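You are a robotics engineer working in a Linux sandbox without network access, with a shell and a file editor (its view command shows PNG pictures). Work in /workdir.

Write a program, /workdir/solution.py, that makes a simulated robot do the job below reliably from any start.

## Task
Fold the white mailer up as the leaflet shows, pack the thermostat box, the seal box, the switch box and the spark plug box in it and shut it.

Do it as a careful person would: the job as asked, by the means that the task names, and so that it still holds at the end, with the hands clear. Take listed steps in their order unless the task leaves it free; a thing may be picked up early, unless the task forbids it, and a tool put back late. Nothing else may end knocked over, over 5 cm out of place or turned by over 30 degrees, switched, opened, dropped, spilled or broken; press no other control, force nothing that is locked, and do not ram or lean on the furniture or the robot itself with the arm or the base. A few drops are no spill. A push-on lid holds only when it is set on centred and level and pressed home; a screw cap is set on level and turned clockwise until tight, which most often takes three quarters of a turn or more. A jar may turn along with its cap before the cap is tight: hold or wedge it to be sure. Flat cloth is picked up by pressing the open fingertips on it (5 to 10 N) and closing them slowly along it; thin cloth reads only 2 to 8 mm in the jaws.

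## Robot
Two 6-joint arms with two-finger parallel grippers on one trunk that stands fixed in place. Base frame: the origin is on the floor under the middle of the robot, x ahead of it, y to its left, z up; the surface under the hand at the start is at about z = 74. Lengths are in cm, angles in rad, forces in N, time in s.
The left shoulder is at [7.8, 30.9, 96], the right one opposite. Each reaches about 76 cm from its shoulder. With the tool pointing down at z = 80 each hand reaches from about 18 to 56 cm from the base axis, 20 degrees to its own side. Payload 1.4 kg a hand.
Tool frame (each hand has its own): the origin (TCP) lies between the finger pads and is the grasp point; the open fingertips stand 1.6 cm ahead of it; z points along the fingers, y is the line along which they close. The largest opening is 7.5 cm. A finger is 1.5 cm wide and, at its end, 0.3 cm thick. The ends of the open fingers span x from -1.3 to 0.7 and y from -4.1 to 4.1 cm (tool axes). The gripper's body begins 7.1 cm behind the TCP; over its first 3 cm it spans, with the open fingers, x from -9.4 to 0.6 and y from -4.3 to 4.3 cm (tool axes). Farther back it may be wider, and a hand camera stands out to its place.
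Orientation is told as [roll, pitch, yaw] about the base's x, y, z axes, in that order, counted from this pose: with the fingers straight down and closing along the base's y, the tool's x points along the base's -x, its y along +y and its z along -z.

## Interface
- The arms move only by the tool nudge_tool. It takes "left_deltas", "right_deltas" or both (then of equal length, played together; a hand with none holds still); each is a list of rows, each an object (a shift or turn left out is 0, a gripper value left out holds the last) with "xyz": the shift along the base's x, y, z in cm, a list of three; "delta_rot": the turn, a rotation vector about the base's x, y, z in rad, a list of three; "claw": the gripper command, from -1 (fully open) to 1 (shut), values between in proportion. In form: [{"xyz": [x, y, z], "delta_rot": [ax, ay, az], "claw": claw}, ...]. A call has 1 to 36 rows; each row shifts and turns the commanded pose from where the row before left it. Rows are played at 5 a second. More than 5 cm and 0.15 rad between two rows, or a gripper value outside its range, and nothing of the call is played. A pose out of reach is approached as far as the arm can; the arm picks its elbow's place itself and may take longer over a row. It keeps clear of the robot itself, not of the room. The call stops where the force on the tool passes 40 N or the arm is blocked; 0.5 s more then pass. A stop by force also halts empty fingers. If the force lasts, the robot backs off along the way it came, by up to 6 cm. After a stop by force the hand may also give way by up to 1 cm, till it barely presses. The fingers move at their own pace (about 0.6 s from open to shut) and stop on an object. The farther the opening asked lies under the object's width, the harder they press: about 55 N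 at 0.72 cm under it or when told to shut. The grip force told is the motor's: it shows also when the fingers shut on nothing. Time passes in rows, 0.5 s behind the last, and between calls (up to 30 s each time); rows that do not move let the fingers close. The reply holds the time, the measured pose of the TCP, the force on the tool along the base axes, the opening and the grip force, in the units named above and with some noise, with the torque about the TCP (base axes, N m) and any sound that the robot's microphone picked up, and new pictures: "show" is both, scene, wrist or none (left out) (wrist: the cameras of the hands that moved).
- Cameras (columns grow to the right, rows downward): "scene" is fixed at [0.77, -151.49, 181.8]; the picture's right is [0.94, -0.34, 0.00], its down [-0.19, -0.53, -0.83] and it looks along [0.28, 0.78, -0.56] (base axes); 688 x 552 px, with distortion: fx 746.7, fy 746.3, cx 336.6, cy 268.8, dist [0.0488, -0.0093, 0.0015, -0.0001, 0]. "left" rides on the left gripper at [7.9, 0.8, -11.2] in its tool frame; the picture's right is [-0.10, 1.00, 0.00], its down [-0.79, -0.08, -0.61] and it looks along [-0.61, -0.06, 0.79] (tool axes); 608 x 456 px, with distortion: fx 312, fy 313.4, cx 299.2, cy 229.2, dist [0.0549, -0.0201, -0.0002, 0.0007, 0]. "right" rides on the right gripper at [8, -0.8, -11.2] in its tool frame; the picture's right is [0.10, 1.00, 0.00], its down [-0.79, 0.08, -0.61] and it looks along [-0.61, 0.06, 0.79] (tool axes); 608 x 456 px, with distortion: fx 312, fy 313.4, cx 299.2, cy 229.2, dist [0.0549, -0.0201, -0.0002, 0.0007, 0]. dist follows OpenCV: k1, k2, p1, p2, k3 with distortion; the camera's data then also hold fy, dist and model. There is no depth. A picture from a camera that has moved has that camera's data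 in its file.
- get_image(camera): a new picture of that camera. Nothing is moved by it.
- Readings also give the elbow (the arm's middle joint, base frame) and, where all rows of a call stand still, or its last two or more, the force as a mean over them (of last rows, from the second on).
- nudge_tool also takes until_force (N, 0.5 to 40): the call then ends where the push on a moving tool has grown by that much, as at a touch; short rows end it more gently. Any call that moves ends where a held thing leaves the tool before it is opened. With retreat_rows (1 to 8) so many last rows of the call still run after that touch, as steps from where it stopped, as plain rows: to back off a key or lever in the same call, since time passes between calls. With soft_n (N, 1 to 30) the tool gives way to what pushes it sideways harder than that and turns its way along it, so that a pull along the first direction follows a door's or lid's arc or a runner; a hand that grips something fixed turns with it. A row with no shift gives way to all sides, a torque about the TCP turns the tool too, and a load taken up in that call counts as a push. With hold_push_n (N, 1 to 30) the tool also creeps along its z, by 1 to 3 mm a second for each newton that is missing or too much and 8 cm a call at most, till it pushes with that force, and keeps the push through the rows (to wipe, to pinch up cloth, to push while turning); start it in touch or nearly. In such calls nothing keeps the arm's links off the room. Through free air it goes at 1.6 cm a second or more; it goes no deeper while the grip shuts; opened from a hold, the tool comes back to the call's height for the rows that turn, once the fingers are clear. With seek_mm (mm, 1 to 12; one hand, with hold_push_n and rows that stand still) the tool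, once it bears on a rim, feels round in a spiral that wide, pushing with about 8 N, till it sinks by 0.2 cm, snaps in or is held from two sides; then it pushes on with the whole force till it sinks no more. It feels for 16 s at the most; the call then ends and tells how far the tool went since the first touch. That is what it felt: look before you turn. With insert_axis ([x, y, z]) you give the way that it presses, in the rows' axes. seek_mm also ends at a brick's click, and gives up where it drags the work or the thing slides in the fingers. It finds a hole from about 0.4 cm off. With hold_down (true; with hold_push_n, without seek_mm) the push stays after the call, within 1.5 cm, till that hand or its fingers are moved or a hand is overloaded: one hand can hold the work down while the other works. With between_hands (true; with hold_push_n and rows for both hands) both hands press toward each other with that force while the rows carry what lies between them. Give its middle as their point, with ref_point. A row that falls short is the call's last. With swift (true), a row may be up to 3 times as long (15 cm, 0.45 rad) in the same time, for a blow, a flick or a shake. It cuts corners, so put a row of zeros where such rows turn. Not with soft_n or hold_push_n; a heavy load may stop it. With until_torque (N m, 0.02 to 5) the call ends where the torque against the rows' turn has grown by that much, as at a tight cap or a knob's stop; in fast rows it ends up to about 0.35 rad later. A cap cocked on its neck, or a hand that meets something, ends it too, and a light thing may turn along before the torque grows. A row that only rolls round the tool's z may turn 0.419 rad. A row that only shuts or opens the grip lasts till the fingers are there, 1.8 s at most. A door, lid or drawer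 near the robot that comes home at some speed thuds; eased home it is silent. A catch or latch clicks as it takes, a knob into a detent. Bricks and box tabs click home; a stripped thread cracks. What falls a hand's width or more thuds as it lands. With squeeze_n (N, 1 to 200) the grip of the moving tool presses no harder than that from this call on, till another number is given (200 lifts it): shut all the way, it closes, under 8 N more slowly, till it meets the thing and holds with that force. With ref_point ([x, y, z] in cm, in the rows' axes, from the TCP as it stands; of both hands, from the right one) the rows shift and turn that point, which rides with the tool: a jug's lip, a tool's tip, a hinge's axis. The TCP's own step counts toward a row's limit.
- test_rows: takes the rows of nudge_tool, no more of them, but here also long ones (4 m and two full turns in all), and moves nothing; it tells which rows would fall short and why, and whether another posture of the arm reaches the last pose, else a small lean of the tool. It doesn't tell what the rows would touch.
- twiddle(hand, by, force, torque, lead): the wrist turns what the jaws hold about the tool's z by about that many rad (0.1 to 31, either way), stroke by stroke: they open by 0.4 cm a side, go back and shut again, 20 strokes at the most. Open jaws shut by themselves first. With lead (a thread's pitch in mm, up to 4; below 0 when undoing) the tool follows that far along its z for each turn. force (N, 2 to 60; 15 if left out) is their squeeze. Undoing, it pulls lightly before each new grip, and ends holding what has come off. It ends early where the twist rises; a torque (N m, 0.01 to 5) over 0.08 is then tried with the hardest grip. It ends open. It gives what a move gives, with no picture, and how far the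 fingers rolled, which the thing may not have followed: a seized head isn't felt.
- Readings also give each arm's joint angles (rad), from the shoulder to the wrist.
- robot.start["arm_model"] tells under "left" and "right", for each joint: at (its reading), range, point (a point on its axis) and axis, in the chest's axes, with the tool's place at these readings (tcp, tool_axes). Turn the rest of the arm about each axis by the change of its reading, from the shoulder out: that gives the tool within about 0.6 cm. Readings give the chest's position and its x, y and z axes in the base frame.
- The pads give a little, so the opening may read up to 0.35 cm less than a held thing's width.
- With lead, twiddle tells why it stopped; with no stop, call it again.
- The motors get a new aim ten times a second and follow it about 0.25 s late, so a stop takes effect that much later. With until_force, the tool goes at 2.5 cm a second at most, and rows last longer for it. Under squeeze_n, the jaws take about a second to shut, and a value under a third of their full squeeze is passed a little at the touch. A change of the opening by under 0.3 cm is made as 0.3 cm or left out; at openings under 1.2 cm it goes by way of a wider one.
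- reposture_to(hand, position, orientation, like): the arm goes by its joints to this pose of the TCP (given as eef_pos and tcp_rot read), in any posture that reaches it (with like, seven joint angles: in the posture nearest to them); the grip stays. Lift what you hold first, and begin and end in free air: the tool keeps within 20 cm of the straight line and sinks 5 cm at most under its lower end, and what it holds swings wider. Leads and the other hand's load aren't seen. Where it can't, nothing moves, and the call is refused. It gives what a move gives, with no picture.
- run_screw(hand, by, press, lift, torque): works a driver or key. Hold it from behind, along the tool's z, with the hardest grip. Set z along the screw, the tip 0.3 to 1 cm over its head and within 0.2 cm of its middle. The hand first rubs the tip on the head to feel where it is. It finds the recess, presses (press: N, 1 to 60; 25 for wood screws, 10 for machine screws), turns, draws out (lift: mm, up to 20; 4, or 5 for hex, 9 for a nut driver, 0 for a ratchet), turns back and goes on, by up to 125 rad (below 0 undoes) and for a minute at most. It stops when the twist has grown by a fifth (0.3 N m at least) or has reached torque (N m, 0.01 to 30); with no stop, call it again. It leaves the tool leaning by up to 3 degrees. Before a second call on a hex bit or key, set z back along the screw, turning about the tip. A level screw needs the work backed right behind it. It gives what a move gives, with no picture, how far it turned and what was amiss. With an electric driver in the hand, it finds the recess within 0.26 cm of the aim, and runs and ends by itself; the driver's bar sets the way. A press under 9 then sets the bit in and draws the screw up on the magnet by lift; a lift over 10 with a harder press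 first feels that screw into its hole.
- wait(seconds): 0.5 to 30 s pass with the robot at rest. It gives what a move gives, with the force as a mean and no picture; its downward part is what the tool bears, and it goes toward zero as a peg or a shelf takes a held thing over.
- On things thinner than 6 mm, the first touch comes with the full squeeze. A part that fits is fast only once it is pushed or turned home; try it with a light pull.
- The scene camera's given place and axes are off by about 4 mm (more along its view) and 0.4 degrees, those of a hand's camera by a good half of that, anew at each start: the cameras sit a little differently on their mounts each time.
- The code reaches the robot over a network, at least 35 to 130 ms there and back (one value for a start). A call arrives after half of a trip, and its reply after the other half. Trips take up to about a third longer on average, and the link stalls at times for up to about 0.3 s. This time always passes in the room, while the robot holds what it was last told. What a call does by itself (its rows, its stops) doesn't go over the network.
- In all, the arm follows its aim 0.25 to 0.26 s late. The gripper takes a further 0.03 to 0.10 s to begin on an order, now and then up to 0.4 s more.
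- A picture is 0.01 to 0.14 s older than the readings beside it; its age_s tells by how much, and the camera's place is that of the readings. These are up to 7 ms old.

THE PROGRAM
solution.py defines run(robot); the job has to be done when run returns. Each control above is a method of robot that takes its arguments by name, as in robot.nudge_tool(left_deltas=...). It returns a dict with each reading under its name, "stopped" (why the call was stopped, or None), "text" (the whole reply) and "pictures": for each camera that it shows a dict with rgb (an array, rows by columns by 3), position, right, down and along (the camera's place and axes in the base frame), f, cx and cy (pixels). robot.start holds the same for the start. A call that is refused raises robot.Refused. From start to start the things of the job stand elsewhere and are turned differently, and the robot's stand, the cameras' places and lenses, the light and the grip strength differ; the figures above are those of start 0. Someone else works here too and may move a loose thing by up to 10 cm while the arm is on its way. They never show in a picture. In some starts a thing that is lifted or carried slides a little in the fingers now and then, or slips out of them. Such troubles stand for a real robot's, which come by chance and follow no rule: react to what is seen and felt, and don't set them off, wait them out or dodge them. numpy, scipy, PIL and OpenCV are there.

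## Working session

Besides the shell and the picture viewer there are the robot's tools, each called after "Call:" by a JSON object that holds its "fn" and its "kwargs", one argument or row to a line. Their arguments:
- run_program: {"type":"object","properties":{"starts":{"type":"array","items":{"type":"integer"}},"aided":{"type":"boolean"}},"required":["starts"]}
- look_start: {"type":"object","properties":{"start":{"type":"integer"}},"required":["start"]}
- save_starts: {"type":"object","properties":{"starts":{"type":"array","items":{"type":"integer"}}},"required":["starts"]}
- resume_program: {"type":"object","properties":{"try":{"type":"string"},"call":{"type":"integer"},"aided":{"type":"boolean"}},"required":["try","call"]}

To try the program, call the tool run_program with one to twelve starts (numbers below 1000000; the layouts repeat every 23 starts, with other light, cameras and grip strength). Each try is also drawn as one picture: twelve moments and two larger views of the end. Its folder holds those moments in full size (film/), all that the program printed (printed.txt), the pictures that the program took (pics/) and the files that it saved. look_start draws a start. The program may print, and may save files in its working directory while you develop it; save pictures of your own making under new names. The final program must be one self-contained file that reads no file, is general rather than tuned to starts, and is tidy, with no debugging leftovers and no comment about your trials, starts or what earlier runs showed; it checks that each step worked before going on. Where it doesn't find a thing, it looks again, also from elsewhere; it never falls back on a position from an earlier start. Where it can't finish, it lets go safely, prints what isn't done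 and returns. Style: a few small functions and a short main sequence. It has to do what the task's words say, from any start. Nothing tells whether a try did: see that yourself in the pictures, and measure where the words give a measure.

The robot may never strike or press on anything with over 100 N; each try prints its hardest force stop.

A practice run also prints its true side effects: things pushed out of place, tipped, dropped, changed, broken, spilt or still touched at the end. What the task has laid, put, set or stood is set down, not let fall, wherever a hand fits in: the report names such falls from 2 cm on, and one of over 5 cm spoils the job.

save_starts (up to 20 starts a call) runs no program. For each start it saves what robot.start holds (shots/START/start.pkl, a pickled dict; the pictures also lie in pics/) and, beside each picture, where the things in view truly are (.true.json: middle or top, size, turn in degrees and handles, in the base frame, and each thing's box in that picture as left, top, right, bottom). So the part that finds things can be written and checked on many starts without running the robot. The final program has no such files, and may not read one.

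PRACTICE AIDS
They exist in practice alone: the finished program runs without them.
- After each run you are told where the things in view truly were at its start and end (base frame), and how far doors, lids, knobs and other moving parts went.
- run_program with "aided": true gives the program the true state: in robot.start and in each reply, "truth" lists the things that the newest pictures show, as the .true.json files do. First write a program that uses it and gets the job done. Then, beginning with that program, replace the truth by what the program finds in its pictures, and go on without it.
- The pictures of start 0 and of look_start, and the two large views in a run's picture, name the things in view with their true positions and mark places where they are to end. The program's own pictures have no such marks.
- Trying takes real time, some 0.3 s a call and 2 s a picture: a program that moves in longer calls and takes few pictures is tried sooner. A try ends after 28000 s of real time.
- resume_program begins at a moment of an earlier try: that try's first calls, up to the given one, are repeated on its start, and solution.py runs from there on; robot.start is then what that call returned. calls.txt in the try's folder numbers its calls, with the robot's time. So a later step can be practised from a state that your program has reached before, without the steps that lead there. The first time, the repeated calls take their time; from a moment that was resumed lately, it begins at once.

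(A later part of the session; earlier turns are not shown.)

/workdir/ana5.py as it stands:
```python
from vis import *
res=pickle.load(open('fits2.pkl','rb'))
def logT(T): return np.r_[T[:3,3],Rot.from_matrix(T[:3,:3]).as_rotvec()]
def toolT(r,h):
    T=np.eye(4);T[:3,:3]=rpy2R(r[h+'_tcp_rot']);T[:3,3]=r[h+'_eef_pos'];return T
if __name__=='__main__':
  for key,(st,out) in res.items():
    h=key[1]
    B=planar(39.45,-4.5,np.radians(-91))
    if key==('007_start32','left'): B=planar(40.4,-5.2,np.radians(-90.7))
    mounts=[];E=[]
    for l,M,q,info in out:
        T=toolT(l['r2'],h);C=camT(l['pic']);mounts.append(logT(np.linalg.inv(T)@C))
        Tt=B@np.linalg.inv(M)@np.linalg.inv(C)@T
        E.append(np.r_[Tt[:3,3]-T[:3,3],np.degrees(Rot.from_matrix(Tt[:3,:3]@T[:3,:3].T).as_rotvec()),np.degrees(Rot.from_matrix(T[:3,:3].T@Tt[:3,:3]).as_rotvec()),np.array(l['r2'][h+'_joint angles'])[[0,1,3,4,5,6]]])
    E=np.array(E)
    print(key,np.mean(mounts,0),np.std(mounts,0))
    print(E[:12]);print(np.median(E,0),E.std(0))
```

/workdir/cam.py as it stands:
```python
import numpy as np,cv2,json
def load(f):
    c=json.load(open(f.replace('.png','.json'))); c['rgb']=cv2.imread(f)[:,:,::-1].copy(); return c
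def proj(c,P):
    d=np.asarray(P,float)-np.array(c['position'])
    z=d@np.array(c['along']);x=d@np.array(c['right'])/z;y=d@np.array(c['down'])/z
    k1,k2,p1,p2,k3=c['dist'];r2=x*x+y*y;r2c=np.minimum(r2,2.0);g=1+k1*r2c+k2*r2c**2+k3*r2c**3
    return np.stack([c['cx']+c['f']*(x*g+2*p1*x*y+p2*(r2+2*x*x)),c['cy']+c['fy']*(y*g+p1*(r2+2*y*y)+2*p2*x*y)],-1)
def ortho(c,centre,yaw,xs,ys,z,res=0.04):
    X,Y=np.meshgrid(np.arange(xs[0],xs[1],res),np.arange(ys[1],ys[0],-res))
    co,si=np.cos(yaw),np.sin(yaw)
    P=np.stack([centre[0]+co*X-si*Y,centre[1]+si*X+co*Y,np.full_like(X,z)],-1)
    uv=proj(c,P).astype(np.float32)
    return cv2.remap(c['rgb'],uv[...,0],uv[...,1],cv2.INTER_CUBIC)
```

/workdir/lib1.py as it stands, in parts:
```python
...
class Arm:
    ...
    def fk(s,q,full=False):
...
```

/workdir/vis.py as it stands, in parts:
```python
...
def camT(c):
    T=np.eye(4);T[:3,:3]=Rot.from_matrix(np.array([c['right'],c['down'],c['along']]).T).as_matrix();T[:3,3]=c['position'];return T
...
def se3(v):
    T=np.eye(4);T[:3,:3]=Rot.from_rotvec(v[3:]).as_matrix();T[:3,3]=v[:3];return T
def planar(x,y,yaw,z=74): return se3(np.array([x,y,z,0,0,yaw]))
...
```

```bash
cd /workdir; cat > ana6.py <<'E'
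from ana5 import *
from scipy.optimize import least_squares
np.set_printoptions(precision=2,suppress=True,linewidth=220)
def Tof(p,R):
    T=np.eye(4);T[:3,:3]=R;T[:3,3]=p;return T
def grav(A,q):
    p,R,P,ax=A.fk(q,True)
    masses=[((P[1]+P[2])/2,1.2,2),((P[2]+P[3])/2,0.9,3),(P[3],.35,3),(P[4],.4,4),(P[5],.4,5),(p+R@[-4,0,-9],.6,6)]
    return np.array([sum(m*9.81*ax[j]@np.cross((c-P[j])/100,[0,0,-1]) for c,m,k in masses if k>j) for j in range(6)])
for key,(st,out) in res.items():
    h=key[1];A=Arm(st,h)
    B=planar(39.45,-4.5,np.radians(-91))
    if key==('007_start32','left'): B=planar(40.4,-5.2,np.radians(-90.7))
    if key==('007_start32','right'): out=out[:40]
    D=[];qp=None
    for l,M,ql,info in out:
        T=toolT(l['r2'],h);C=camT(l['pic']);q=np.array(l['r2'][h+'_joint angles'])[A.idx]
        s=np.zeros(6) if qp is None else np.clip((q-qp)/.02,-1,1);qp=q
        D.append((q,s,grav(A,q),T,C,M,info))
    for name,use in [('off+cam',[0,1]),('off+cam+grav',[0,1,2]),('off+cam+back',[0,1,3]),('all',[0,1,2,3]),('all+base',[0,1,2,3,4]),('nocam',[0,2,3])]:
        def resid(x,raw=False):
            X=np.zeros((5,6));X[use]=x.reshape(-1,6);E=[]
            for q,s,g,T,C,M,info in D:
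                dq=(X[0]+X[2]*g+X[3]*s)/1000
                Tt=se3(X[4]*[.1,.1,.1,.001,.001,.001])@Tof(*A.fk(q+dq))@np.linalg.inv(Tof(*A.fk(q)))@T
                Ct=Tt@np.linalg.inv(T)@C@se3(X[1]*[.1,.1,.1,.001,.001,.001])
                Tm=B@np.linalg.inv(M)@np.linalg.inv(Ct)@Tt
                E.append(np.r_[Tm[:3,3]-Tt[:3,3],Rot.from_matrix(Tt[:3,:3].T@Tm[:3,:3]).as_rotvec()*20])
            if raw: return np.array(E)
            return np.r_[np.ravel(E),x*0.002]
        o=least_squares(resid,np.zeros(6*len(use)),loss='soft_l1',f_scale=.1,max_nfev=8)
        print(key,name,'rms mm/mrad',resid(o.x,True).std(0)*[10,10,10,50,50,50])
        if name in('all','all+base'): print(o.x.reshape(-1,6))
E
time python3 ana6.py
```

```text
('007_start9', 'right') off+cam rms mm/mrad [1.03 1.07 0.99 3.39 3.65 3.75]
('007_start9', 'right') off+cam+grav rms mm/mrad [0.91 0.99 0.85 3.36 3.1  3.58]
('007_start9', 'right') off+cam+back rms mm/mrad [1.03 0.73 0.93 3.06 3.35 2.44]
('007_start9', 'right') all rms mm/mrad [0.86 0.72 0.83 3.07 3.01 2.35]
[[ -7.12 -21.67   5.33  -7.74 -18.47 -17.7 ]
 [ -0.45  -1.27   0.8    4.57  -2.4   -4.99]
 [ -0.     0.97   0.78  10.97   6.95   0.54]
 [ -2.31  -0.6   -0.42  -0.81  -0.72  -1.47]]
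('007_start9', 'right') all+base rms mm/mrad [0.76 0.67 0.7  2.21 2.29 2.3 ]
[[ -0.98  -1.79  -5.46  -8.7  -21.79  -4.55]
 [ -1.26  -1.12   0.81   4.15  -0.37  -8.23]
 [ -0.     0.69   1.51  11.78  12.92   6.38]
 [ -2.66  -0.64  -0.34  -0.88  -1.35  -1.43]
 [ 11.01  -3.81   0.18   0.35 -11.66   2.27]]
('007_start9', 'right') nocam rms mm/mrad [1.02 0.85 0.93 4.02 3.44 2.23]
('007_start9', 'left') off+cam rms mm/mrad [1.68 1.33 1.78 6.6  7.57 5.2 ]
('007_start9', 'left') off+cam+grav rms mm/mrad [1.66 1.28 1.74 6.46 7.54 5.14]
('007_start9', 'left') off+cam+back rms mm/mrad [1.28 1.3  1.72 6.37 7.13 4.4 ]
('007_start9', 'left') all rms mm/mrad [1.25 1.19 1.6  6.45 7.   4.51]
[[  4.08   0.88   0.17  -4.39  -0.14 -25.08]
 [  2.05  -1.31   2.5   -0.86 -12.14  21.97]
 [  0.     0.57   0.37   0.18   1.15   0.02]
 [ -3.36  -1.39   0.42  -0.97  -2.92   1.04]]
('007_start9', 'left') all+base rms mm/mrad [1.52 1.34 1.18 6.91 8.78 4.23]
[[  5.58   0.2    0.01  -1.57  -1.69 -23.77]
 [  1.26   0.66   1.33   0.68 -11.1   21.25]
 [ -0.     0.63  -0.37   0.78   0.8    0.01]
 [ -3.8   -1.35  -0.06  -0.95  -2.85   0.73]
 [  4.37   5.91  -4.74   2.02  -4.06  -6.53]]
('007_start9', 'left') nocam rms mm/mrad [1.28 1.07 1.72 5.76 6.54 4.53]
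('007_start32', 'right') off+cam rms mm/mrad [1.14 0.85 1.28 3.86 4.43 4.63]
('007_start32', 'right') off+cam+grav rms mm/mrad [1.03 0.87 1.01 3.68 4.48 4.47]
('007_start32', 'right') off+cam+back rms mm/mrad [1.15 0.74 1.16 3.87 3.76 3.16]
('007_start32', 'right') all rms mm/mrad [1.   0.74 0.98 3.7  3.96 3.13]
[[ -6.99 -26.42  13.17  -6.02 -14.67 -13.18]
 [  1.72   1.17  -1.25  -5.74   1.21  -4.48]
 [  0.     1.36   0.24   4.39  11.    29.54]
 [ -2.28  -0.34  -0.36  -1.58  -1.12  -1.45]]
('007_start32', 'right') all+base rms mm/mrad [0.91 0.74 0.92 3.04 3.31 2.76]
[[ -1.21  -3.68  -4.07  -3.02 -17.07  -6.36]
 [  1.56   1.23  -0.93  -4.86   1.    -3.98]
 [ -0.     0.71   0.51   5.87   9.59  23.44]
 [ -3.24  -0.48  -0.15  -1.26  -1.89  -1.71]
 [  5.81  -4.55  -0.31  -0.46  -7.49   0.54]]
('007_start32', 'right') nocam rms mm/mrad [1.43 1.16 1.16 3.64 4.78 3.64]
('007_start32', 'left') off+cam rms mm/mrad [1.61 1.22 1.41 5.58 4.95 4.75]
('007_start32', 'left') off+cam+grav rms mm/mrad [1.47 1.23 1.65 5.92 5.77 4.71]
('007_start32', 'left') off+cam+back rms mm/mrad [1.11 0.83 1.27 5.72 4.81 4.12]
('007_start32', 'left') all rms mm/mrad [1.01 0.82 1.42 6.13 5.49 4.4 ]
[[  2.92   0.48   0.37  -7.52  -1.73 -41.92]
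 [  5.86   0.46  -0.32  -0.2  -20.    36.63]
 [  0.     0.53   0.73   0.61   1.49   0.03]
 [ -3.75  -1.18   0.67  -0.69  -2.77   1.46]]
('007_start32', 'left') all+base rms mm/mrad [1.18 1.03 1.15 6.65 7.4  4.29]
[[  6.17   0.03  -0.06  -1.58  -1.04 -17.79]
 [  4.38   1.66  -1.09   1.04  -6.04  17.13]
 [ -0.     0.63  -0.37   0.68   0.54   0.01]
 [ -3.98  -1.12   0.52  -0.64  -2.43   0.87]
 [  3.51   5.17  -3.79   0.36  -2.8   -6.91]]
('007_start32', 'left') nocam rms mm/mrad [2.49 1.82 0.96 6.29 7.23 4.38]
real	0m56.702s
user	0m52.439s
sys	0m0.203s
```

```bash
cd /workdir; python3 - <<'E'
s=open('ana6.py').read()
a=s.index("        o=least_squares")
s=s[:a]+'''        x=np.zeros(6*len(use))
        for it in range(4):
            r=resid(x)
            if it<2: J=np.stack([(resid(x+np.eye(len(x))[j]*.1)-r)/.1 for j in range(len(x))],1)
            w=1/(1+(r/(.2 if it>1 else 9))**2)
            x=x-np.linalg.solve(J.T@(J*w[:,None]),J.T@(w*r))
        print(key,name,'rms mm/mrad',resid(x,True).std(0)*[10,10,10,50,50,50])
        if name in('all','nocam'): print(x.reshape(-1,6))
'''
s=s.replace("x*0.002]","x*np.array([[.005]*6,[.03,.03,.03,.015,.015,.015],[.03]*6,[.02]*6,[.03]*6])[use].ravel()]").replace("('off+cam+grav',[0,1,2]),","")
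open('ana6.py','w').write(s)
E
time python3 ana6.py
```

```text
('007_start9', 'right') off+cam rms mm/mrad [1.03 1.08 0.99 3.38 3.64 3.75]
('007_start9', 'right') off+cam+back rms mm/mrad [1.01 0.73 0.93 3.09 3.35 2.45]
('007_start9', 'right') all rms mm/mrad [0.88 0.72 0.84 3.04 3.09 2.37]
[[ -6.91 -18.08   4.78  -6.92 -18.07 -18.56]
 [ -0.36  -0.92   0.38   4.36  -2.9   -4.01]
 [  0.     0.78   0.86   7.19   1.43  -0.  ]
 [ -2.36  -0.63  -0.48  -1.2   -1.14  -1.44]]
('007_start9', 'right') all+base rms mm/mrad [0.8  0.67 0.73 2.41 2.24 2.31]
('007_start9', 'right') nocam rms mm/mrad [1.02 0.84 0.92 3.94 3.6  2.26]
[[ -6.64 -12.34  -3.78  -5.19 -14.7  -20.11]
 [  0.     0.55   2.36   5.04   0.78   0.01]
 [ -3.05  -0.84  -0.74  -2.22  -1.97  -1.1 ]]
('007_start9', 'left') off+cam rms mm/mrad [1.78 1.15 1.22 5.13 6.1  4.74]
('007_start9', 'left') off+cam+back rms mm/mrad [1.24 1.03 1.14 4.99 5.64 4.27]
('007_start9', 'left') all rms mm/mrad [1.14 1.02 1.11 4.95 5.64 4.14]
[[ -1.75   1.02   3.11 -16.45  -7.82 -57.26]
 [ -2.3   -0.28   1.65   0.89   3.43   9.83]
 [  0.     0.53   0.9    4.72   1.27   0.05]
 [ -3.69  -1.71  -0.58  -0.94  -2.15  -0.05]]
('007_start9', 'left') all+base rms mm/mrad [0.84 0.72 0.84 3.31 2.83 2.84]
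('007_start9', 'left') nocam rms mm/mrad [1.34 1.09 1.74 5.86 6.55 4.3 ]
[[  2.84  11.79  -0.54 -14.1   -1.05 -57.96]
 [  0.     0.21   0.25   3.19  -1.25   0.08]
 [ -3.77  -1.67   0.28   0.03  -1.46  -0.14]]
('007_start32', 'right') off+cam rms mm/mrad [1.13 0.85 1.28 3.85 4.44 4.64]
('007_start32', 'right') off+cam+back rms mm/mrad [1.14 0.73 1.17 3.86 3.8  3.19]
('007_start32', 'right') all rms mm/mrad [1.01 0.75 0.99 3.69 3.94 3.19]
[[ -6.69 -23.11  11.88  -5.78 -14.1  -15.  ]
 [  1.89   1.5   -1.62  -5.29   0.16  -2.64]
 [  0.     1.14   0.47   1.53   2.63   0.14]
 [ -2.29  -0.36  -0.4   -1.76  -1.77  -1.42]]
('007_start32', 'right') all+base rms mm/mrad [0.94 0.75 0.91 3.27 3.31 2.86]
('007_start32', 'right') nocam rms mm/mrad [1.48 1.21 1.17 3.43 4.72 3.76]
[[ -3.29 -29.25  14.18  -0.97 -10.42 -13.3 ]
 [  0.     1.35  -0.93   5.6    2.64   0.18]
 [ -1.    -1.03  -1.49  -2.28  -1.12  -1.47]]
('007_start32', 'left') off+cam rms mm/mrad [1.62 1.12 1.15 4.7  4.14 4.37]
('007_start32', 'left') off+cam+back rms mm/mrad [1.03 0.74 1.03 4.83 3.92 4.01]
('007_start32', 'left') all rms mm/mrad [0.96 0.75 0.97 4.8  3.69 3.91]
[[ -2.2   -2.09   6.27 -18.89  -9.09 -64.  ]
 [  0.68   1.11  -1.01   2.06   6.38  10.17]
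 [  0.     0.63   0.83   4.52   0.57   0.06]
 [ -3.68  -1.47  -0.09  -0.72  -1.69  -0.28]]
('007_start32', 'left') all+base rms mm/mrad [0.82 0.7  0.69 3.79 2.69 3.17]
('007_start32', 'left') nocam rms mm/mrad [1.36 1.06 0.96 5.12 4.93 3.83]
[[ -2.1   -5.63   3.1  -14.51  -1.78 -68.48]
 [  0.     0.79   0.97   7.22   2.12   0.11]
 [ -3.54  -1.42   0.34   0.54  -2.    -0.14]]
real	0m14.314s
user	0m12.965s
sys	0m0.143s
```

```bash
cd /workdir; cat > ana7.py <<'E'
from ana5 import *
exec(open('ana6.py').read().split('for key')[0].split('from ana5 import *')[1])
for key,(st,out) in res.items():
    h=key[1];A=Arm(st,h)
    if h=='right': continue
    E=[];TAU=[];G=[];S=[];D=[]
    for l,M,ql,info in out:
        r=l['r2'];q=np.array(r[h+'_joint angles'])[A.idx]
        p,R,P,ax=A.fk(q,True)
        J=np.vstack([np.cross(ax,p-P).T/100,ax.T])
        TAU.append(-J.T@np.r_[r[h+'_mean force'],r[h+'_ft_torque']]);E.append(l['qc']-q);G.append(grav(A,q));D.append(l['qc']-l['q0'])
    E,TAU,G,D=map(np.array,(E,TAU,G,D))
    for j in range(6):
        X=np.c_[E[:,j],G[:,j],np.ones(len(E))];w=np.linalg.lstsq(X,TAU[:,j],rcond=None)[0]
        m=np.abs(D[:,j])>.08;s=np.sign(D[m,j]);g=G[m,j]
        X2=np.c_[s,s*np.abs(g),g,np.ones(m.sum())];w2=np.linalg.lstsq(X2,E[m,j]*1000,rcond=None)[0]
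        print(j,'kp',w,'res %.3f'%(TAU[:,j]-X@w).std(),'g %.2f+-%.2f'%(g.mean(),g.std()),'fric',w2,'res %.1f'%(E[m,j]*1000-X2@w2).std())
    for j in (1,2,3):
        o=np.argsort(D[:,j]);print(np.c_[D[o,j],E[o,j]*1000,G[o,j]][::3].T)
print(st['left_eef_pos'])
E
python3 ana7.py
```

```text
0 kp [29.05  0.    0.  ] res 0.325 g 0.00+-0.00 fric [ 6.05  0.    0.   -0.99] res 1.9
1 kp [-11.    -0.04   0.2 ] res 0.426 g 10.90+-2.04 fric [ 3.14  1.98 -0.73  1.67] res 4.6
2 kp [63.41 -0.34  1.5 ] res 0.688 g 5.62+-0.29 fric [ 4.13  1.58  1.82 -6.28] res 9.9
3 kp [-45.84   0.07  -0.46] res 0.733 g 0.59+-0.28 fric [14.69 -1.64  6.23 -8.66] res 5.7
4 kp [-2.49 -0.09  0.01] res 0.097 g -0.04+-0.18 fric [ 9.7  12.65 -4.38 -1.19] res 2.1
5 kp [4.44 0.33 0.01] res 0.114 g -0.00+-0.01 fric [ 11.48  65.3  -65.74  -0.9 ] res 2.3
[[ -0.87  -0.69  -0.53  -0.18  -0.13  -0.08  -0.05  -0.01   0.03   0.15   0.21   0.29   0.35   0.44   0.51]
 [-21.38 -23.2  -28.81 -32.22 -27.02 -25.14 -24.4   -3.46  17.19  17.62  18.33  23.4   25.44  19.03  38.5 ]
 [  7.02   9.04  10.14  12.28   8.89   9.13  10.51  13.19  12.18  10.2   12.13  13.04  13.35  13.68  13.52]]
[[ -1.36  -0.8   -0.61  -0.5   -0.39  -0.26  -0.19  -0.07  -0.04   0.05   0.2    0.39   0.52   0.84   0.99]
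 [  4.62  24.37  -4.18 -16.25  -5.62 -15.79 -10.5  -11.06 -17.13  17.59  10.58  13.    15.03  17.31  16.99]
 [  5.78   6.04   5.84   5.7    5.82   5.68   5.12   5.56   5.81   5.57   5.34   5.48   5.38   5.86   5.43]]
[[ -0.98  -0.69  -0.52  -0.48  -0.19  -0.13  -0.07  -0.02   0.15   0.16   0.24   0.33   0.42   0.52   0.66]
 [-20.39 -14.36 -13.92 -19.11 -20.67 -14.25 -13.27 -21.52  11.09   8.33   6.34  10.96  12.35  34.41   8.84]
 [  0.72   0.94   0.91   0.59   0.63   0.79   0.79   0.75   0.62   0.58   0.86  -0.07  -0.     0.72  -0.12]]
0 kp [29.59  0.    0.03] res 0.326 g 0.00+-0.00 fric [ 5.74  0.    0.   -1.35] res 2.0
1 kp [-10.71  -0.04   0.15] res 0.429 g 10.91+-2.04 fric [13.88  0.99 -1.34  8.61] res 3.8
2 kp [66.62 -0.37  1.8 ] res 0.701 g 5.62+-0.29 fric [18.09 -0.94  2.36 -9.86] res 8.3
3 kp [-41.52   0.07  -0.35] res 0.758 g 0.59+-0.28 fric [11.74  4.28  4.09 -5.69] res 5.4
4 kp [-1.8 -0.  -0. ] res 0.098 g -0.04+-0.18 fric [10.18  9.53 -7.75 -0.75] res 2.5
5 kp [ 4.13 -0.14  0.01] res 0.108 g -0.00+-0.01 fric [ 11.95  69.02 -25.68  -1.42] res 2.5
[[ -0.87  -0.69  -0.53  -0.18  -0.13  -0.08  -0.05  -0.     0.03   0.15   0.21   0.29   0.35   0.44   0.51]
 [-25.11 -24.55 -30.77 -28.36 -26.93 -24.5  -25.81  -6.82  21.68  12.74  18.48  21.26  17.37  13.48  18.86]
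 [  7.05   9.06  10.16  12.26   8.89   9.12  10.53  13.18  12.15  10.24  12.14  13.05  13.39  13.69  13.61]]
[[ -1.36  -0.81  -0.62  -0.5   -0.39  -0.26  -0.19  -0.07  -0.04   0.05   0.2    0.39   0.52   0.84   0.99]
 [-12.94  24.31 -24.3  -17.15 -15.54  -2.69  -6.14 -14.14 -17.05  11.78   6.62  16.46  13.07  22.44  19.99]
 [  5.79   6.02   5.84   5.69   5.82   5.7    5.13   5.55   5.81   5.58   5.34   5.47   5.38   5.87   5.77]]
[[ -0.98  -0.69  -0.52  -0.47  -0.19  -0.13  -0.07  -0.02   0.15   0.16   0.24   0.33   0.42   0.52   0.66]
 [-18.   -17.46 -19.55 -18.55 -23.74 -18.59 -15.78 -12.02   8.87  19.41  12.     6.7   11.89  12.95   8.28]
 [  0.73   0.94   0.91   0.59   0.63   0.79   0.79   0.74   0.63   0.59   0.86  -0.07  -0.     0.72  -0.12]]
[30.81, 12.99, 99.26]
```

```bash
cd /workdir; cat > core.py <<'E'
import numpy as np, cv2, pickle, time, re
from scipy.spatial.transform import Rotation as Rot
np.set_printoptions(precision=2,suppress=True,linewidth=200)
D=np.pi/180
R0=np.diag([-1.,1,-1])
JOINTS=[0,1,3,4,5,6]
KP=np.array([80,80,80,10,10,10.])
TIP=np.array([.15,0,1.6])
TABLE=74.
def rod(a,t):
    K=np.array([[0,-a[2],a[1]],[a[2],0,-a[0]],[-a[1],a[0],0]])
    return np.eye(3)+np.sin(t)*K+(1-np.cos(t))*K@K
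def frame(p,R=np.eye(3)):
    T=np.eye(4);T[:3,:3]=R;T[:3,3]=p;return T
def expR(v): return cv2.Rodrigues(np.asarray(v,float))[0]
def logR(R): return Rot.from_matrix(R).as_rotvec()
def se3(v): return frame(v[:3],expR(v[3:]))
def inv(T): return frame(-T[:3,:3].T@T[:3,3],T[:3,:3].T)
def tf(T,P): return np.asarray(P,float)@T[:3,:3].T+T[:3,3]
def Rx(a): return rod((1,0,0),a*D)
def Ry(a): return rod((0,1,0),a*D)
def Rz(a): return rod((0,0,1),a*D)
def planar(x,y,yaw,z=TABLE): return frame([x,y,z],Rz(yaw))
def aim(heading,lean,spin=0): return Rz(heading)@Ry(-lean)@Rz(spin)@R0
def rpy2R(r): return Rot.from_euler('xyz',r).as_matrix()@R0
def R2rpy(R): return Rot.from_matrix(R@R0.T).as_euler('xyz')
def between(A,B,u): return frame(A[:3,3]*(1-u)+B[:3,3]*u,expR(u*logR(B[:3,:3]@A[:3,:3].T))@A[:3,:3])
def gap(A,B): return np.linalg.norm(A[:3,3]-B[:3,3]),np.linalg.norm(logR(B[:3,:3]@A[:3,:3].T))
class Fail(Exception): pass
class Arm:
    def __init__(s,robot,name):
        st=robot if isinstance(robot,dict) else robot.start
        s.robot=robot;s.name=name;m=st['arm_model'][name]
        s.at=np.array(m['at'])[JOINTS];s.rng=np.array(m['range'])[JOINTS]
        C=np.array(st['chest axes']).T;c=np.array(st['chest position'])
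        s.pt=np.array(m['point'])[JOINTS]@C.T+c;s.ax=np.array(m['axis'])[JOINTS]@C.T
        s.ax/=np.linalg.norm(s.ax,axis=1)[:,None]
        s.home=frame(C@np.array(m['tcp'])+c,Rot.from_matrix(C@np.array(m['tool_axes']).T).as_matrix())
        s.x=np.zeros((5,6));s.q=s.at.copy();s.qd=s.q.copy();s.side=np.zeros(6);s.play=np.zeros(6)
        s.cmd=s.home.copy();s.claw=-1.;s.push=np.zeros(3)
        s.dead=np.array([[-7,-26,-15,-18,-13,-13],[5,19,16,10,12,11]])/1000
    def chain(s,q):
        R=np.eye(3);t=np.zeros(3);P=np.empty((6,3));A=np.empty((6,3))
        for i in range(6):
            P[i]=R@s.pt[i]+t;A[i]=R@s.ax[i]
            Ri=cv2.Rodrigues(s.ax[i]*(q[i]-s.at[i]))[0]
            t=t+R@(s.pt[i]-Ri@s.pt[i]);R=R@Ri
        return frame(t,R)@s.home,P,A
    def gravity(s,q):
        T,P,A=s.chain(q)
        c=np.array([(P[1]+P[2])/2,(P[2]+P[3])/2,P[3],P[4],P[5],tf(T,[-4,0,-9])])
        m=np.array([1.2,.9,.35,.4,.4,.6])[None]*(np.array([2,3,3,4,5,6])[None]>np.arange(6)[:,None])
        lever=(m@c-m.sum(1)[:,None]*P)/100
        return 9.81*(A[:,1]*lever[:,0]-A[:,0]*lever[:,1])
    def tcp(s,q,x=None,play=None,g=None):
        x=s.x if x is None else x
        dq=(x[0]+x[2]*(s.gravity(q) if g is None else g)+x[3]*(s.play if play is None else play))/1000
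        return se3(x[4]*[.1,.1,.1,.001,.001,.001])@s.chain(q+dq)[0]
    def tip(s,q=None): return s.tcp(s.q if q is None else q)@frame(TIP)
    def jac(s,q):
        T,P,A=s.chain(q);return np.vstack([np.cross(A,tf(T,TIP)-P).T,A.T])
    def ik(s,T,q=None,n=60):
        q=(s.qd if q is None else q).copy();W=np.array([.05,.05,.05,1,1,1])
        for k in range(n):
            C=s.tip(q);e=np.r_[T[:3,3]-C[:3,3],logR(T[:3,:3]@C[:3,:3].T)]*W
            if np.abs(e).max()<2e-4: break
            J=s.jac(q)*W[:,None];dq=J.T@np.linalg.solve(J@J.T+2e-4*np.eye(6),e)
            q=np.clip(q+dq*min(1,.4/np.abs(dq).max()),s.rng[:,0]+.04,s.rng[:,1]-.04)
        return q,np.abs(e).max()<3e-3
    def read(s,r):
        q=np.array(r[s.name+'_joint angles'])[JOINTS]
        s.play=np.clip(s.play+(q-s.q)/.004,-1,1);s.q=q
        s.opening=r[s.name+'_opening'];s.force=np.array(r[s.name+'_ft_force'])
    def order(s,q,side,push):
        lag=s.dead.mean(0)+side*(s.dead[1]-s.dead[0])/2
        return np.clip(q+lag+s.jac(q)[:3].T@push/100/KP,s.rng[:,0]+.005,s.rng[:,1]-.005)
class Bot:
    def __init__(s,robot):
        s.robot=robot;s.L=Arm(robot,'left');s.R=Arm(robot,'right');s.last=robot.start;s.log=[]
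        for a in (s.L,s.R): a.read(robot.start)
    def took(s,r):
        s.last=r
        for a in (s.L,s.R): a.read(r)
        return r
    def jump(s,a,T):
        q,ok=a.ik(T)
        if not ok: raise Fail('jump out of reach %s %s'%(T[:3,3],q))
        C=a.chain(q)[0]
        s.took(s.robot.reposture_to(hand=a.name,position=list(C[:3,3]),orientation=list(R2rpy(C[:3,:3]))))
        a.cmd=C;a.qd=q;a.push=np.zeros(3)
    def plan(s,a,poses,speed=2.,push=None,claw=None):
        """joint targets, one per row"""
        T=a.tip(a.qd);q=a.qd;Q=[]
        for G in poses:
            d,t=gap(T,G);n=max(1,int(np.ceil(max(d,t*22)/(speed*.2)-1e-6)))
            for k in range(1,n+1):
                q,ok=a.ik(between(T,G,k/n),q)
                if not ok: raise Fail('%s out of reach %s %s'%(a.name,G[:3,3],q))
                Q.append(q)
            T=G
        return Q
    def run(s,plans,push={},claw={},rest=1,centre=False):
        n=max(len(Q) for Q in plans.values());orders={}
        for a,Q in plans.items():
            Q=np.array([a.qd]+list(Q));u=np.linspace(0,len(Q)-1,n+1)
            Q=np.stack([np.interp(u,np.arange(len(Q)),Q[:,j]) for j in range(6)],1)
            goal=np.array(push.get(a,a.push),float);O=[];side=a.side.copy()
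            for k in range(1,n+1):
                dq=Q[min(k+1,n)]-Q[k-1]
                side=np.clip(side+np.clip(dq/.0015,-1,1),-1,1)
                O.append(a.order(Q[k],side,a.push+(goal-a.push)*k/n))
            O+=[O[-1]]*rest
            a.moved=Q[-1]-Q[max(0,n-4)]
            a.qd=Q[-1];a.side=side;a.push=goal;a.claw=claw.get(a,a.claw);orders[a]=O;a.qc=O[-1]
        return s.send(orders)
    def send(s,orders):
        rows={a:[] for a in orders}
        for k in range(len(next(iter(orders.values())))):
            G={a:a.chain(O[k])[0] for a,O in orders.items()}
            m=int(max(max(gap(a.cmd,G[a])[0]/4.8,gap(a.cmd,G[a])[1]/.145) for a in G))+1
            for a in G:
                rows[a]+=[{'xyz':list((G[a][:3,3]-a.cmd[:3,3])/m),'delta_rot':list(logR(G[a][:3,:3]@a.cmd[:3,:3].T)/m),'claw':float(a.claw)}]*m
                a.cmd=G[a]
        for i in range(0,len(next(iter(rows.values()))),36):
            r=s.took(s.robot.nudge_tool(**{a.name+'_deltas':v[i:i+36] for a,v in rows.items()}))
            extra=[t for t in r['text'].split('\n') if not t.startswith(('left_','right_','chest','clock','left joints','right joints'))]
            if extra: print('  >>',r['stopped'],extra)
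            if r['stopped'] or 'out of reach' in r['text']: raise Fail('short')
        return r
    def learn(s,a):
        e=a.qc-a.q
        for j in range(6):
            if abs(a.moved[j])>.004 and abs(a.side[j])==1:
                k=int(a.side[j]>0);a.dead[k,j]+=.6*(np.clip(e[j],a.dead[k,j]-.01,a.dead[k,j]+.01)-a.dead[k,j])
    def move(s,a,*poses,speed=3.,push=None,claw=None,free=False,rest=1):
        s.run({a:s.plan(a,poses,speed)},{} if push is None else {a:push},{} if claw is None else {a:claw},rest)
        if free: s.learn(a)
        s.log.append((a.name,a.qd.copy(),a.q.copy(),a.qc.copy(),a.side.copy(),a.moved.copy(),free))
    def settle(s,a,tol=.0025,n=4):
        goal=a.qd.copy()
        for i in range(n):
            e=goal-a.q;big=np.abs(e)>tol*np.array([.6,.6,1,2,2,4])
            if not big.any(): break
            side=np.where(big,np.sign(e),0);qc=a.order(np.where(big,goal,a.q),side,a.push)
            s.send({a:[qc]*3});a.qc=qc;a.side=side
            for j in np.where(big)[0]: a.dead[int(side[j]>0),j]+=.7*np.clip(goal[j]-a.q[j],-.01,.01)
        return i
    def grip(s,a,claw):
        a.claw=claw;s.took(s.robot.nudge_tool(**{a.name+'_deltas':[{'claw':float(claw)}]*2}))
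    def wait(s,t): s.took(s.robot.wait(seconds=t))
    def look(s,cam):
        r=s.robot.get_image(camera=cam);s.truth=r.get('truth');return r['pictures'][cam]
E
cat > dev.py <<'E'
X9={'right':np.array([[-6.91,-18.08,4.78,-6.92,-18.07,-18.56],[-0.36,-0.92,0.38,4.36,-2.9,-4.01],[0,0.78,0.86,7.19,1.43,0],[-2.36,-0.63,-0.48,-1.2,-1.14,-1.44],[0]*6]),
'left':np.array([[-1.75,1.02,3.11,-16.45,-7.82,-57.26],[-2.3,-0.28,1.65,0.89,3.43,9.83],[0,0.53,0.9,4.72,1.27,0.05],[-3.69,-1.71,-0.58,-0.94,-2.15,-0.05],[0]*6])}
SHORT={'front wall':'F','back wall':'B','lid':'Lid','tuck flap':'T','front ear':'fe','back ear':'be','outer wall':'o','wall top':'t','inner wall':'i','lid wing':'w'}
def things(t): return t['things'] if isinstance(t,dict) else t
def state(bot,tag='',t=None):
    t=t or bot.last.get('truth')
    if not t: print(tag);return
    out={};m=''
    for x in things(t):
        n=x['name']
        if n=='white mailer': m='%s yaw %s tilt %s'%(x['centre'],x['yaw'],x['tilt'])
        elif 'now' in x:
            n=n[13:];pre=''
            if n.startswith(('left','right')): pre=n[0].upper();n=n.split(' ',1)[1]
            out[pre+SHORT[n]]=x['now']
    print('%-14s t=%.0f'%(tag,bot.last['clock']),m,' '.join('%s=%.0f'%(k,v) for k,v in sorted(out.items()) if abs(v)>=1))
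def err(bot,a,B=np.eye(4)):
    return 'tip %s err %s F %s op %.2f'%((inv(B)@a.tip())[:3,3],B[:3,:3].T@(a.tip()[:3,3]-a.tip(a.qd)[:3,3]),B[:3,:3].T@a.force,a.opening)
E
cat > e1.py <<'E'
def run(robot):
    bot=Bot(robot);L,R=bot.L,bot.R
    for a in (L,R): a.x=X9[a.name]
    B=planar(39.4,-4.5,-91)
    def P(x,y,z,h,l,s=0): return B@frame([x,y,z],aim(h,l,s))
    try:
        bot.jump(L,P(-4,0,8,20,25));bot.grip(L,1)
        bot.jump(R,P(4,-12.5,8,110,20));bot.grip(R,1)
        bot.move(L,P(-4,0,2,20,25),free=True);print(err(bot,L,B));print(bot.settle(L),err(bot,L,B))
        bot.move(L,P(-4,0,.3,20,25),speed=1.5);print(err(bot,L,B))
        bot.move(L,P(-4,0,.3,20,25),push=[0,0,-8],rest=3);print(err(bot,L,B))
        bot.move(R,P(4,-12.5,2,90,30),free=True);print(err(bot,R,B));print(bot.settle(R),err(bot,R,B))
        for z in (1,.5,.3,.1,-.1,-.3):
            bot.move(R,P(4,-12,z,90,30),speed=1.5);print(z,err(bot,R,B))
        bot.look('scene');state(bot,'ready',bot.truth)
        for y in (-11.5,-11,-10.5,-10.2):
            bot.move(R,P(4,y,0,90,30),speed=1.5);print(y,err(bot,R,B))
        for th in (5,10,20,30,45,60,75,90):
            r=5.0 if th<40 else 4.5
            bot.move(R,P(4,-5.15-r*np.cos(th*D),r*np.sin(th*D),90,30),speed=1.5);print(th,err(bot,R,B));state(bot,'lift')
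        bot.look('scene');state(bot,'up',bot.truth)
        bot.move(R,P(4,-12,5,90,30),speed=3);state(bot,'rel')
        for t in (1,3,10,30): bot.wait(t);state(bot,'wait')
        bot.look('scene');state(bot,'end',bot.truth)
    except (Fail,robot.Refused) as e: print('FAIL',e)
E
cat > mk <<'E'
#!/bin/bash
cat core.py dev.py "$@" > solution.py; python3 -m py_compile solution.py
E
chmod +x mk; ./mk e1.py
```

```text
(no output)
```

Call:
{"fn": "run_program", "kwargs": {
  "starts": [9],
  "aided": true
}}

```text
start 9: the program ran to its end; ended at 18 s after 12 calls; force stops 0; side effects: parcel is still touched; picture: runs/008_start9/film.png
truly, at the start (base frame, cm): white mailer middle [39.4, -4.5, 74.1], turned -91.0 degrees; thermostat box middle [35.1, 28.5, 75.3], turned 165.0 degrees; white mailer inside top [39.8, -4.5, 74.3], turned -91.0 degrees; seal box middle [52.8, 32.2, 74.9], turned -61.0 degrees; switch box middle [40.7, -30.8, 75.3], turned 60.0 degrees; spark plug box middle [45.7, -41.7, 75.1], turned 151.0 degrees; white mailer right front ear middle [31.3, -15.0, 74.1], turned to -0.0 degrees (shut 90.0, open 0.0); white mailer front wall middle [31.4, -4.3, 74.1], turned to 0.0 degrees (shut 90.0, open 0.0); white mailer right outer wall middle [39.2, -16.2, 74.1], turned to -0.0 degrees (shut 90.0, open 0.0); white mailer right wall top middle [39.1, -19.4, 74.1], turned to -0.0 degrees (shut 90.0, open 0.0); white mailer right inner wall middle [39.0, -22.6, 74.1], turned to -0.0 degrees (shut 90.0, open 0.0); white mailer right back ear middle [47.1, -15.4, 74.1], turned to 0.0 degrees (shut 90.0, open 0.0); white mailer back wall middle [47.5, -4.7, 74.1], turned to -0.0 degrees (shut 90.0, open 0.0); white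 mailer left front ear middle [31.8, 6.5, 74.1], turned to -0.0 degrees (shut 90.0, open 0.0); white mailer left outer wall middle [39.7, 7.3, 74.1], turned to -0.0 degrees (shut 90.0, open 0.0); white mailer left wall top middle [39.8, 10.5, 74.1], turned to -0.0 degrees (shut 90.0, open 0.0)
truly, at the end (base frame, cm): white mailer middle [39.4, -4.5, 74.1], turned -91.0 degrees; thermostat box middle [35.1, 28.5, 75.3], turned 165.0 degrees; white mailer inside top [39.8, -4.5, 74.3], turned -91.0 degrees; seal box middle [52.8, 32.2, 74.9], turned -61.0 degrees; switch box middle [40.7, -30.8, 75.3], turned 60.0 degrees; spark plug box middle [45.7, -41.7, 75.1], turned 151.0 degrees; white mailer left outer wall middle [39.7, 7.3, 74.1], turned to 0.0 degrees (shut 90.0, open 0.0); white mailer front wall middle [31.4, -4.3, 74.1], turned to 0.0 degrees (shut 90.0, open 0.0); white mailer left front ear middle [31.8, 6.5, 74.1], turned to 0.0 degrees (shut 90.0, open 0.0); white mailer back wall middle [47.5, -4.7, 74.1], turned to 0.0 degrees (shut 90.0, open 0.0); white mailer right front ear middle [31.3, -15.0, 74.2], turned to -0.0 degrees (shut 90.0, open 0.0); white mailer left wall top middle [39.8, 10.5, 74.1], turned to -0.0 degrees (shut 90.0, open 0.0); white mailer left back ear middle [47.6, 6.1, 74.1], turned to 0.0 degrees (shut 90.0, open 0.0); white mailer left inner wall middle [39.9, 13.7, 74.1], turned to -0.0 degrees (shut 90.0, open 0.0); white mailer right outer wall middle [39.2, -16.2, 74.1], turned to -0.0 degrees (shut 90.0, open 0.0); white mailer lid middle [55.4, -4.8, 74.1], turned to -0.0 degrees (shut 90.0, open 0.0)
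truly, parts that move: white mailer right front ear turns from 90 (shut) to 0 (open) degrees: -0 at the start, -0 to -0 on the way, -0 at the end; white mailer front wall turns from 90 (shut) to 0 (open) degrees: 0 at the start, 0 to 0 on the way, 0 at the end; white mailer right outer wall turns from 90 (shut) to 0 (open) degrees: -0 at the start, -0 to -0 on the way, -0 at the end; white mailer right wall top turns from 90 (shut) to 0 (open) degrees: -0 at the start, -0 to -0 on the way, -0 at the end; white mailer right inner wall turns from 90 (shut) to 0 (open) degrees: -0 at the start, -0 to -0 on the way, -0 at the end; white mailer right back ear turns from 90 (shut) to 0 (open) degrees: 0 at the start, 0 to 0 on the way, 0 at the end; white mailer back wall turns from 90 (shut) to 0 (open) degrees: -0 at the start, -0 to -0 on the way, 0 at the end; white mailer left front ear turns from 90 (shut) to 0 (open) degrees: -0 at the start, -0 to -0 on the way, 0 at the end
tip [-4.1  -0.16  2.04] err [-0.02 -0.19  0.05] F [0.29 0.31 2.  ] op 0.00
3 tip [-3.89  0.05  2.07] err [ 0.18 -0.01  0.09] F [0.58 1.01 0.  ] op 0.00
tip [-4.11 -0.34  0.31] err [-0.09 -0.32 -0.  ] F [-0.58 -1.11  4.  ] op 0.00
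tip [-4.24 -0.47  0.12] err [-0.26 -0.46 -0.19] F [-1.18 -1.12 11.8 ] op 0.00
  >> None ["right hand out of reach, approached as far as the arm can: row 8 (row 8: the arm would meet the robot's body; short by 0.4 cm and 0.017 rad)"]
FAIL short
```

```bash
cd /workdir; sed -i 's/P(4,-12.5,8,110,20)/P(4,-12.5,8,110,10)/; s/P(4,-12.5,2,90,30)/P(4,-12.5,2,90,15)/; s/,90,30)/,90,15)/g' e1.py; ./mk e1.py; python3 - <<'E'
from cam import *
import numpy as np
def ray(c,u,v):
    p=cv2.undistortPoints(np.array([[[u,v]]],float),np.array([[c['f'],0,c['cx']],[0,c['fy'],c['cy']],[0,0,1]]),np.array(c['dist']))[0,0]
    return np.array(c['position']),np.array(c['along'])+p[0]*np.array(c['right'])+p[1]*np.array(c['down'])
def tri(obs):
    A=np.zeros((3,3));b=np.zeros(3)
    for s,u,v in obs:
        o,d=ray(load(f'shots/{s}/pics/000_scene.png'),u,v);d/=np.linalg.norm(d);M=np.eye(3)-np.outer(d,d);A+=M;b+=M@o
    return np.linalg.solve(A,b)
print('front right top',tri([(0,212,369),(10,528,372),(3,551,150),(2,232,495)]))
print('front left top',tri([(10,105,417),(1,512,478),(6,428,452)]))
print('front right bottom',tri([(0,218,397),(2,236,524)]))
E
```

```text
front right top [ 15.87584807 -43.55325687  86.20222481]
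front left top [17.06998755 42.75027948 84.65809069]
front right bottom [ 16.07511942 -43.20932318  79.15502635]
```

Call:
{"fn": "run_program", "kwargs": {
  "starts": [9],
  "aided": true
}}

```text
start 9: the program ran to its end; ended at 7 s after 5 calls; force stops 0; side effects: none; picture: runs/009_start9/film.png
truly, at the start (base frame, cm): white mailer middle [39.4, -4.5, 74.1], turned -91.0 degrees; thermostat box middle [35.1, 28.5, 75.3], turned 165.0 degrees; white mailer inside top [39.8, -4.5, 74.3], turned -91.0 degrees; seal box middle [52.8, 32.2, 74.9], turned -61.0 degrees; switch box middle [40.7, -30.8, 75.3], turned 60.0 degrees; spark plug box middle [45.7, -41.7, 75.1], turned 151.0 degrees; white mailer right front ear middle [31.3, -15.0, 74.1], turned to -0.0 degrees (shut 90.0, open 0.0); white mailer front wall middle [31.4, -4.3, 74.1], turned to 0.0 degrees (shut 90.0, open 0.0); white mailer right outer wall middle [39.2, -16.2, 74.1], turned to -0.0 degrees (shut 90.0, open 0.0); white mailer right wall top middle [39.1, -19.4, 74.1], turned to -0.0 degrees (shut 90.0, open 0.0); white mailer right inner wall middle [39.0, -22.6, 74.1], turned to -0.0 degrees (shut 90.0, open 0.0); white mailer right back ear middle [47.1, -15.4, 74.1], turned to 0.0 degrees (shut 90.0, open 0.0); white mailer back wall middle [47.5, -4.7, 74.1], turned to -0.0 degrees (shut 90.0, open 0.0); white mailer left front ear middle [31.8, 6.5, 74.1], turned to -0.0 degrees (shut 90.0, open 0.0); white mailer left outer wall middle [39.7, 7.3, 74.1], turned to -0.0 degrees (shut 90.0, open 0.0); white mailer left wall top middle [39.8, 10.5, 74.1], turned to -0.0 degrees (shut 90.0, open 0.0)
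truly, at the end (base frame, cm): white mailer middle [39.4, -4.5, 74.1], turned -91.0 degrees; thermostat box middle [35.1, 28.5, 75.3], turned 165.0 degrees; white mailer inside top [39.8, -4.5, 74.3], turned -91.0 degrees; seal box middle [52.8, 32.2, 74.9], turned -61.0 degrees; switch box middle [40.7, -30.8, 75.3], turned 60.0 degrees; spark plug box middle [45.7, -41.7, 75.1], turned 151.0 degrees; white mailer left outer wall middle [39.7, 7.3, 74.1], turned to -0.0 degrees (shut 90.0, open 0.0); white mailer front wall middle [31.4, -4.3, 74.1], turned to 0.0 degrees (shut 90.0, open 0.0); white mailer back wall middle [47.5, -4.7, 74.1], turned to -0.0 degrees (shut 90.0, open 0.0); white mailer left front ear middle [31.8, 6.5, 74.1], turned to -0.0 degrees (shut 90.0, open 0.0); white mailer left back ear middle [47.6, 6.1, 74.1], turned to 0.0 degrees (shut 90.0, open 0.0); white mailer left wall top middle [39.8, 10.5, 74.1], turned to -0.0 degrees (shut 90.0, open 0.0); white mailer right front ear middle [31.3, -15.0, 74.1], turned to -0.0 degrees (shut 90.0, open 0.0); white mailer left inner wall middle [39.9, 13.7, 74.1], turned to -0.0 degrees (shut 90.0, open 0.0); white mailer right outer wall middle [39.2, -16.2, 74.1], turned to -0.0 degrees (shut 90.0, open 0.0); white mailer lid middle [55.4, -4.8, 74.1], turned to -0.0 degrees (shut 90.0, open 0.0)
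truly, parts that move: white mailer right front ear turns from 90 (shut) to 0 (open) degrees: -0 at the start, -0 to -0 on the way, -0 at the end; white mailer front wall turns from 90 (shut) to 0 (open) degrees: 0 at the start, 0 to 0 on the way, 0 at the end; white mailer right outer wall turns from 90 (shut) to 0 (open) degrees: -0 at the start, -0 to -0 on the way, -0 at the end; white mailer right wall top turns from 90 (shut) to 0 (open) degrees: -0 at the start, -0 to -0 on the way, -0 at the end; white mailer right inner wall turns from 90 (shut) to 0 (open) degrees: -0 at the start, -0 to -0 on the way, -0 at the end; white mailer right back ear turns from 90 (shut) to 0 (open) degrees: 0 at the start, 0 to 0 on the way, 0 at the end; white mailer back wall turns from 90 (shut) to 0 (open) degrees: -0 at the start, -0 to -0 on the way, -0 at the end; white mailer left front ear turns from 90 (shut) to 0 (open) degrees: -0 at the start, -0 to -0 on the way, -0 at the end
  >> None ['left hand out of reach, approached as far as the arm can: row 6 (row 6: the arm would meet the other arm; short by 0.4 cm and 0.0 rad)']
FAIL short
```

```bash
cd /workdir; cat > e2.py <<'E'
def run(robot):
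    bot=Bot(robot);L,R=bot.L,bot.R
    rng=np.random.default_rng(1);out=[];shown=0
    bot.jump(R,frame([36,-24,84],aim(30,20)))
    for rep in range(16):
        for k in range(100):
            TL=frame([rng.uniform(36,46),rng.uniform(0,6),rng.uniform(80,82)],aim(rng.uniform(-110,-10),rng.uniform(0,50),rng.uniform(-120,120)))
            q,ok=L.ik(TL,L.at)
            if ok: break
        cl=[1,1,-1][rep%3];cr=[1,1,1,-1][rep%4]
        L.qd=q
        try: bot.jump(L,TL)
        except (Fail,robot.Refused) as e: print(e);continue
        bot.grip(L,cl);bot.grip(R,cr);bot.wait(1)
        n=0
        while n<35:
            Rr=aim(rng.uniform(-10,110),rng.uniform(0,50),rng.uniform(-130,130))
            end=TL[:3,3]+[rng.uniform(-8,8),0,rng.uniform(-4,8)];beg=end+[0,-17.5,0]
            q0,ok0=R.ik(frame(beg,Rr));q1,ok1=R.ik(frame(end,Rr),q0)
            if not(ok0 and ok1): continue
            n+=1
            C=frame(beg,Rr)@frame(-TIP)
            rows=[{'xyz':list(C[:3,3]-R.cmd[:3,3]),'delta_rot':list(logR(C[:3,:3]@R.cmd[:3,:3].T))}]+[{'xyz':[0,.5,0]}]*35
            r=robot.test_rows(right_deltas=rows)
            if shown<3: print(r);shown+=1
            out.append(dict(qL=L.q.copy(),qLc=L.qd.copy(),oL=L.opening,oR=R.opening,q0=q0,beg=beg,R=Rr,text=r['text']))
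    bot.jump(L,frame([32,40,92],aim(0,0)));bot.grip(R,1);bot.jump(R,frame([38,-20,84],aim(30,20)))
    body=[];n=0
    while n<120:
        Rr=aim(rng.uniform(-10,110),rng.uniform(0,60),rng.uniform(-130,130))
        beg=np.array([40,rng.uniform(-15,10),rng.uniform(74,84)]);end=beg-[21,0,0]
        q0,ok0=R.ik(frame(beg,Rr));q1,ok1=R.ik(frame(end,Rr),q0)
        if not(ok0 and ok1): continue
        n+=1;C=frame(beg,Rr)@frame(-TIP)
        rows=[{'xyz':list(C[:3,3]-R.cmd[:3,3]),'delta_rot':list(logR(C[:3,:3]@R.cmd[:3,:3].T))}]+[{'xyz':[-.6,0,0]}]*35
        body.append(dict(q0=q0,beg=beg,R=Rr,text=robot.test_rows(right_deltas=rows)['text']))
    pickle.dump((robot.start,out,body),open('probe.pkl','wb'))
E
./mk e2.py
```

```text
(no output)
```

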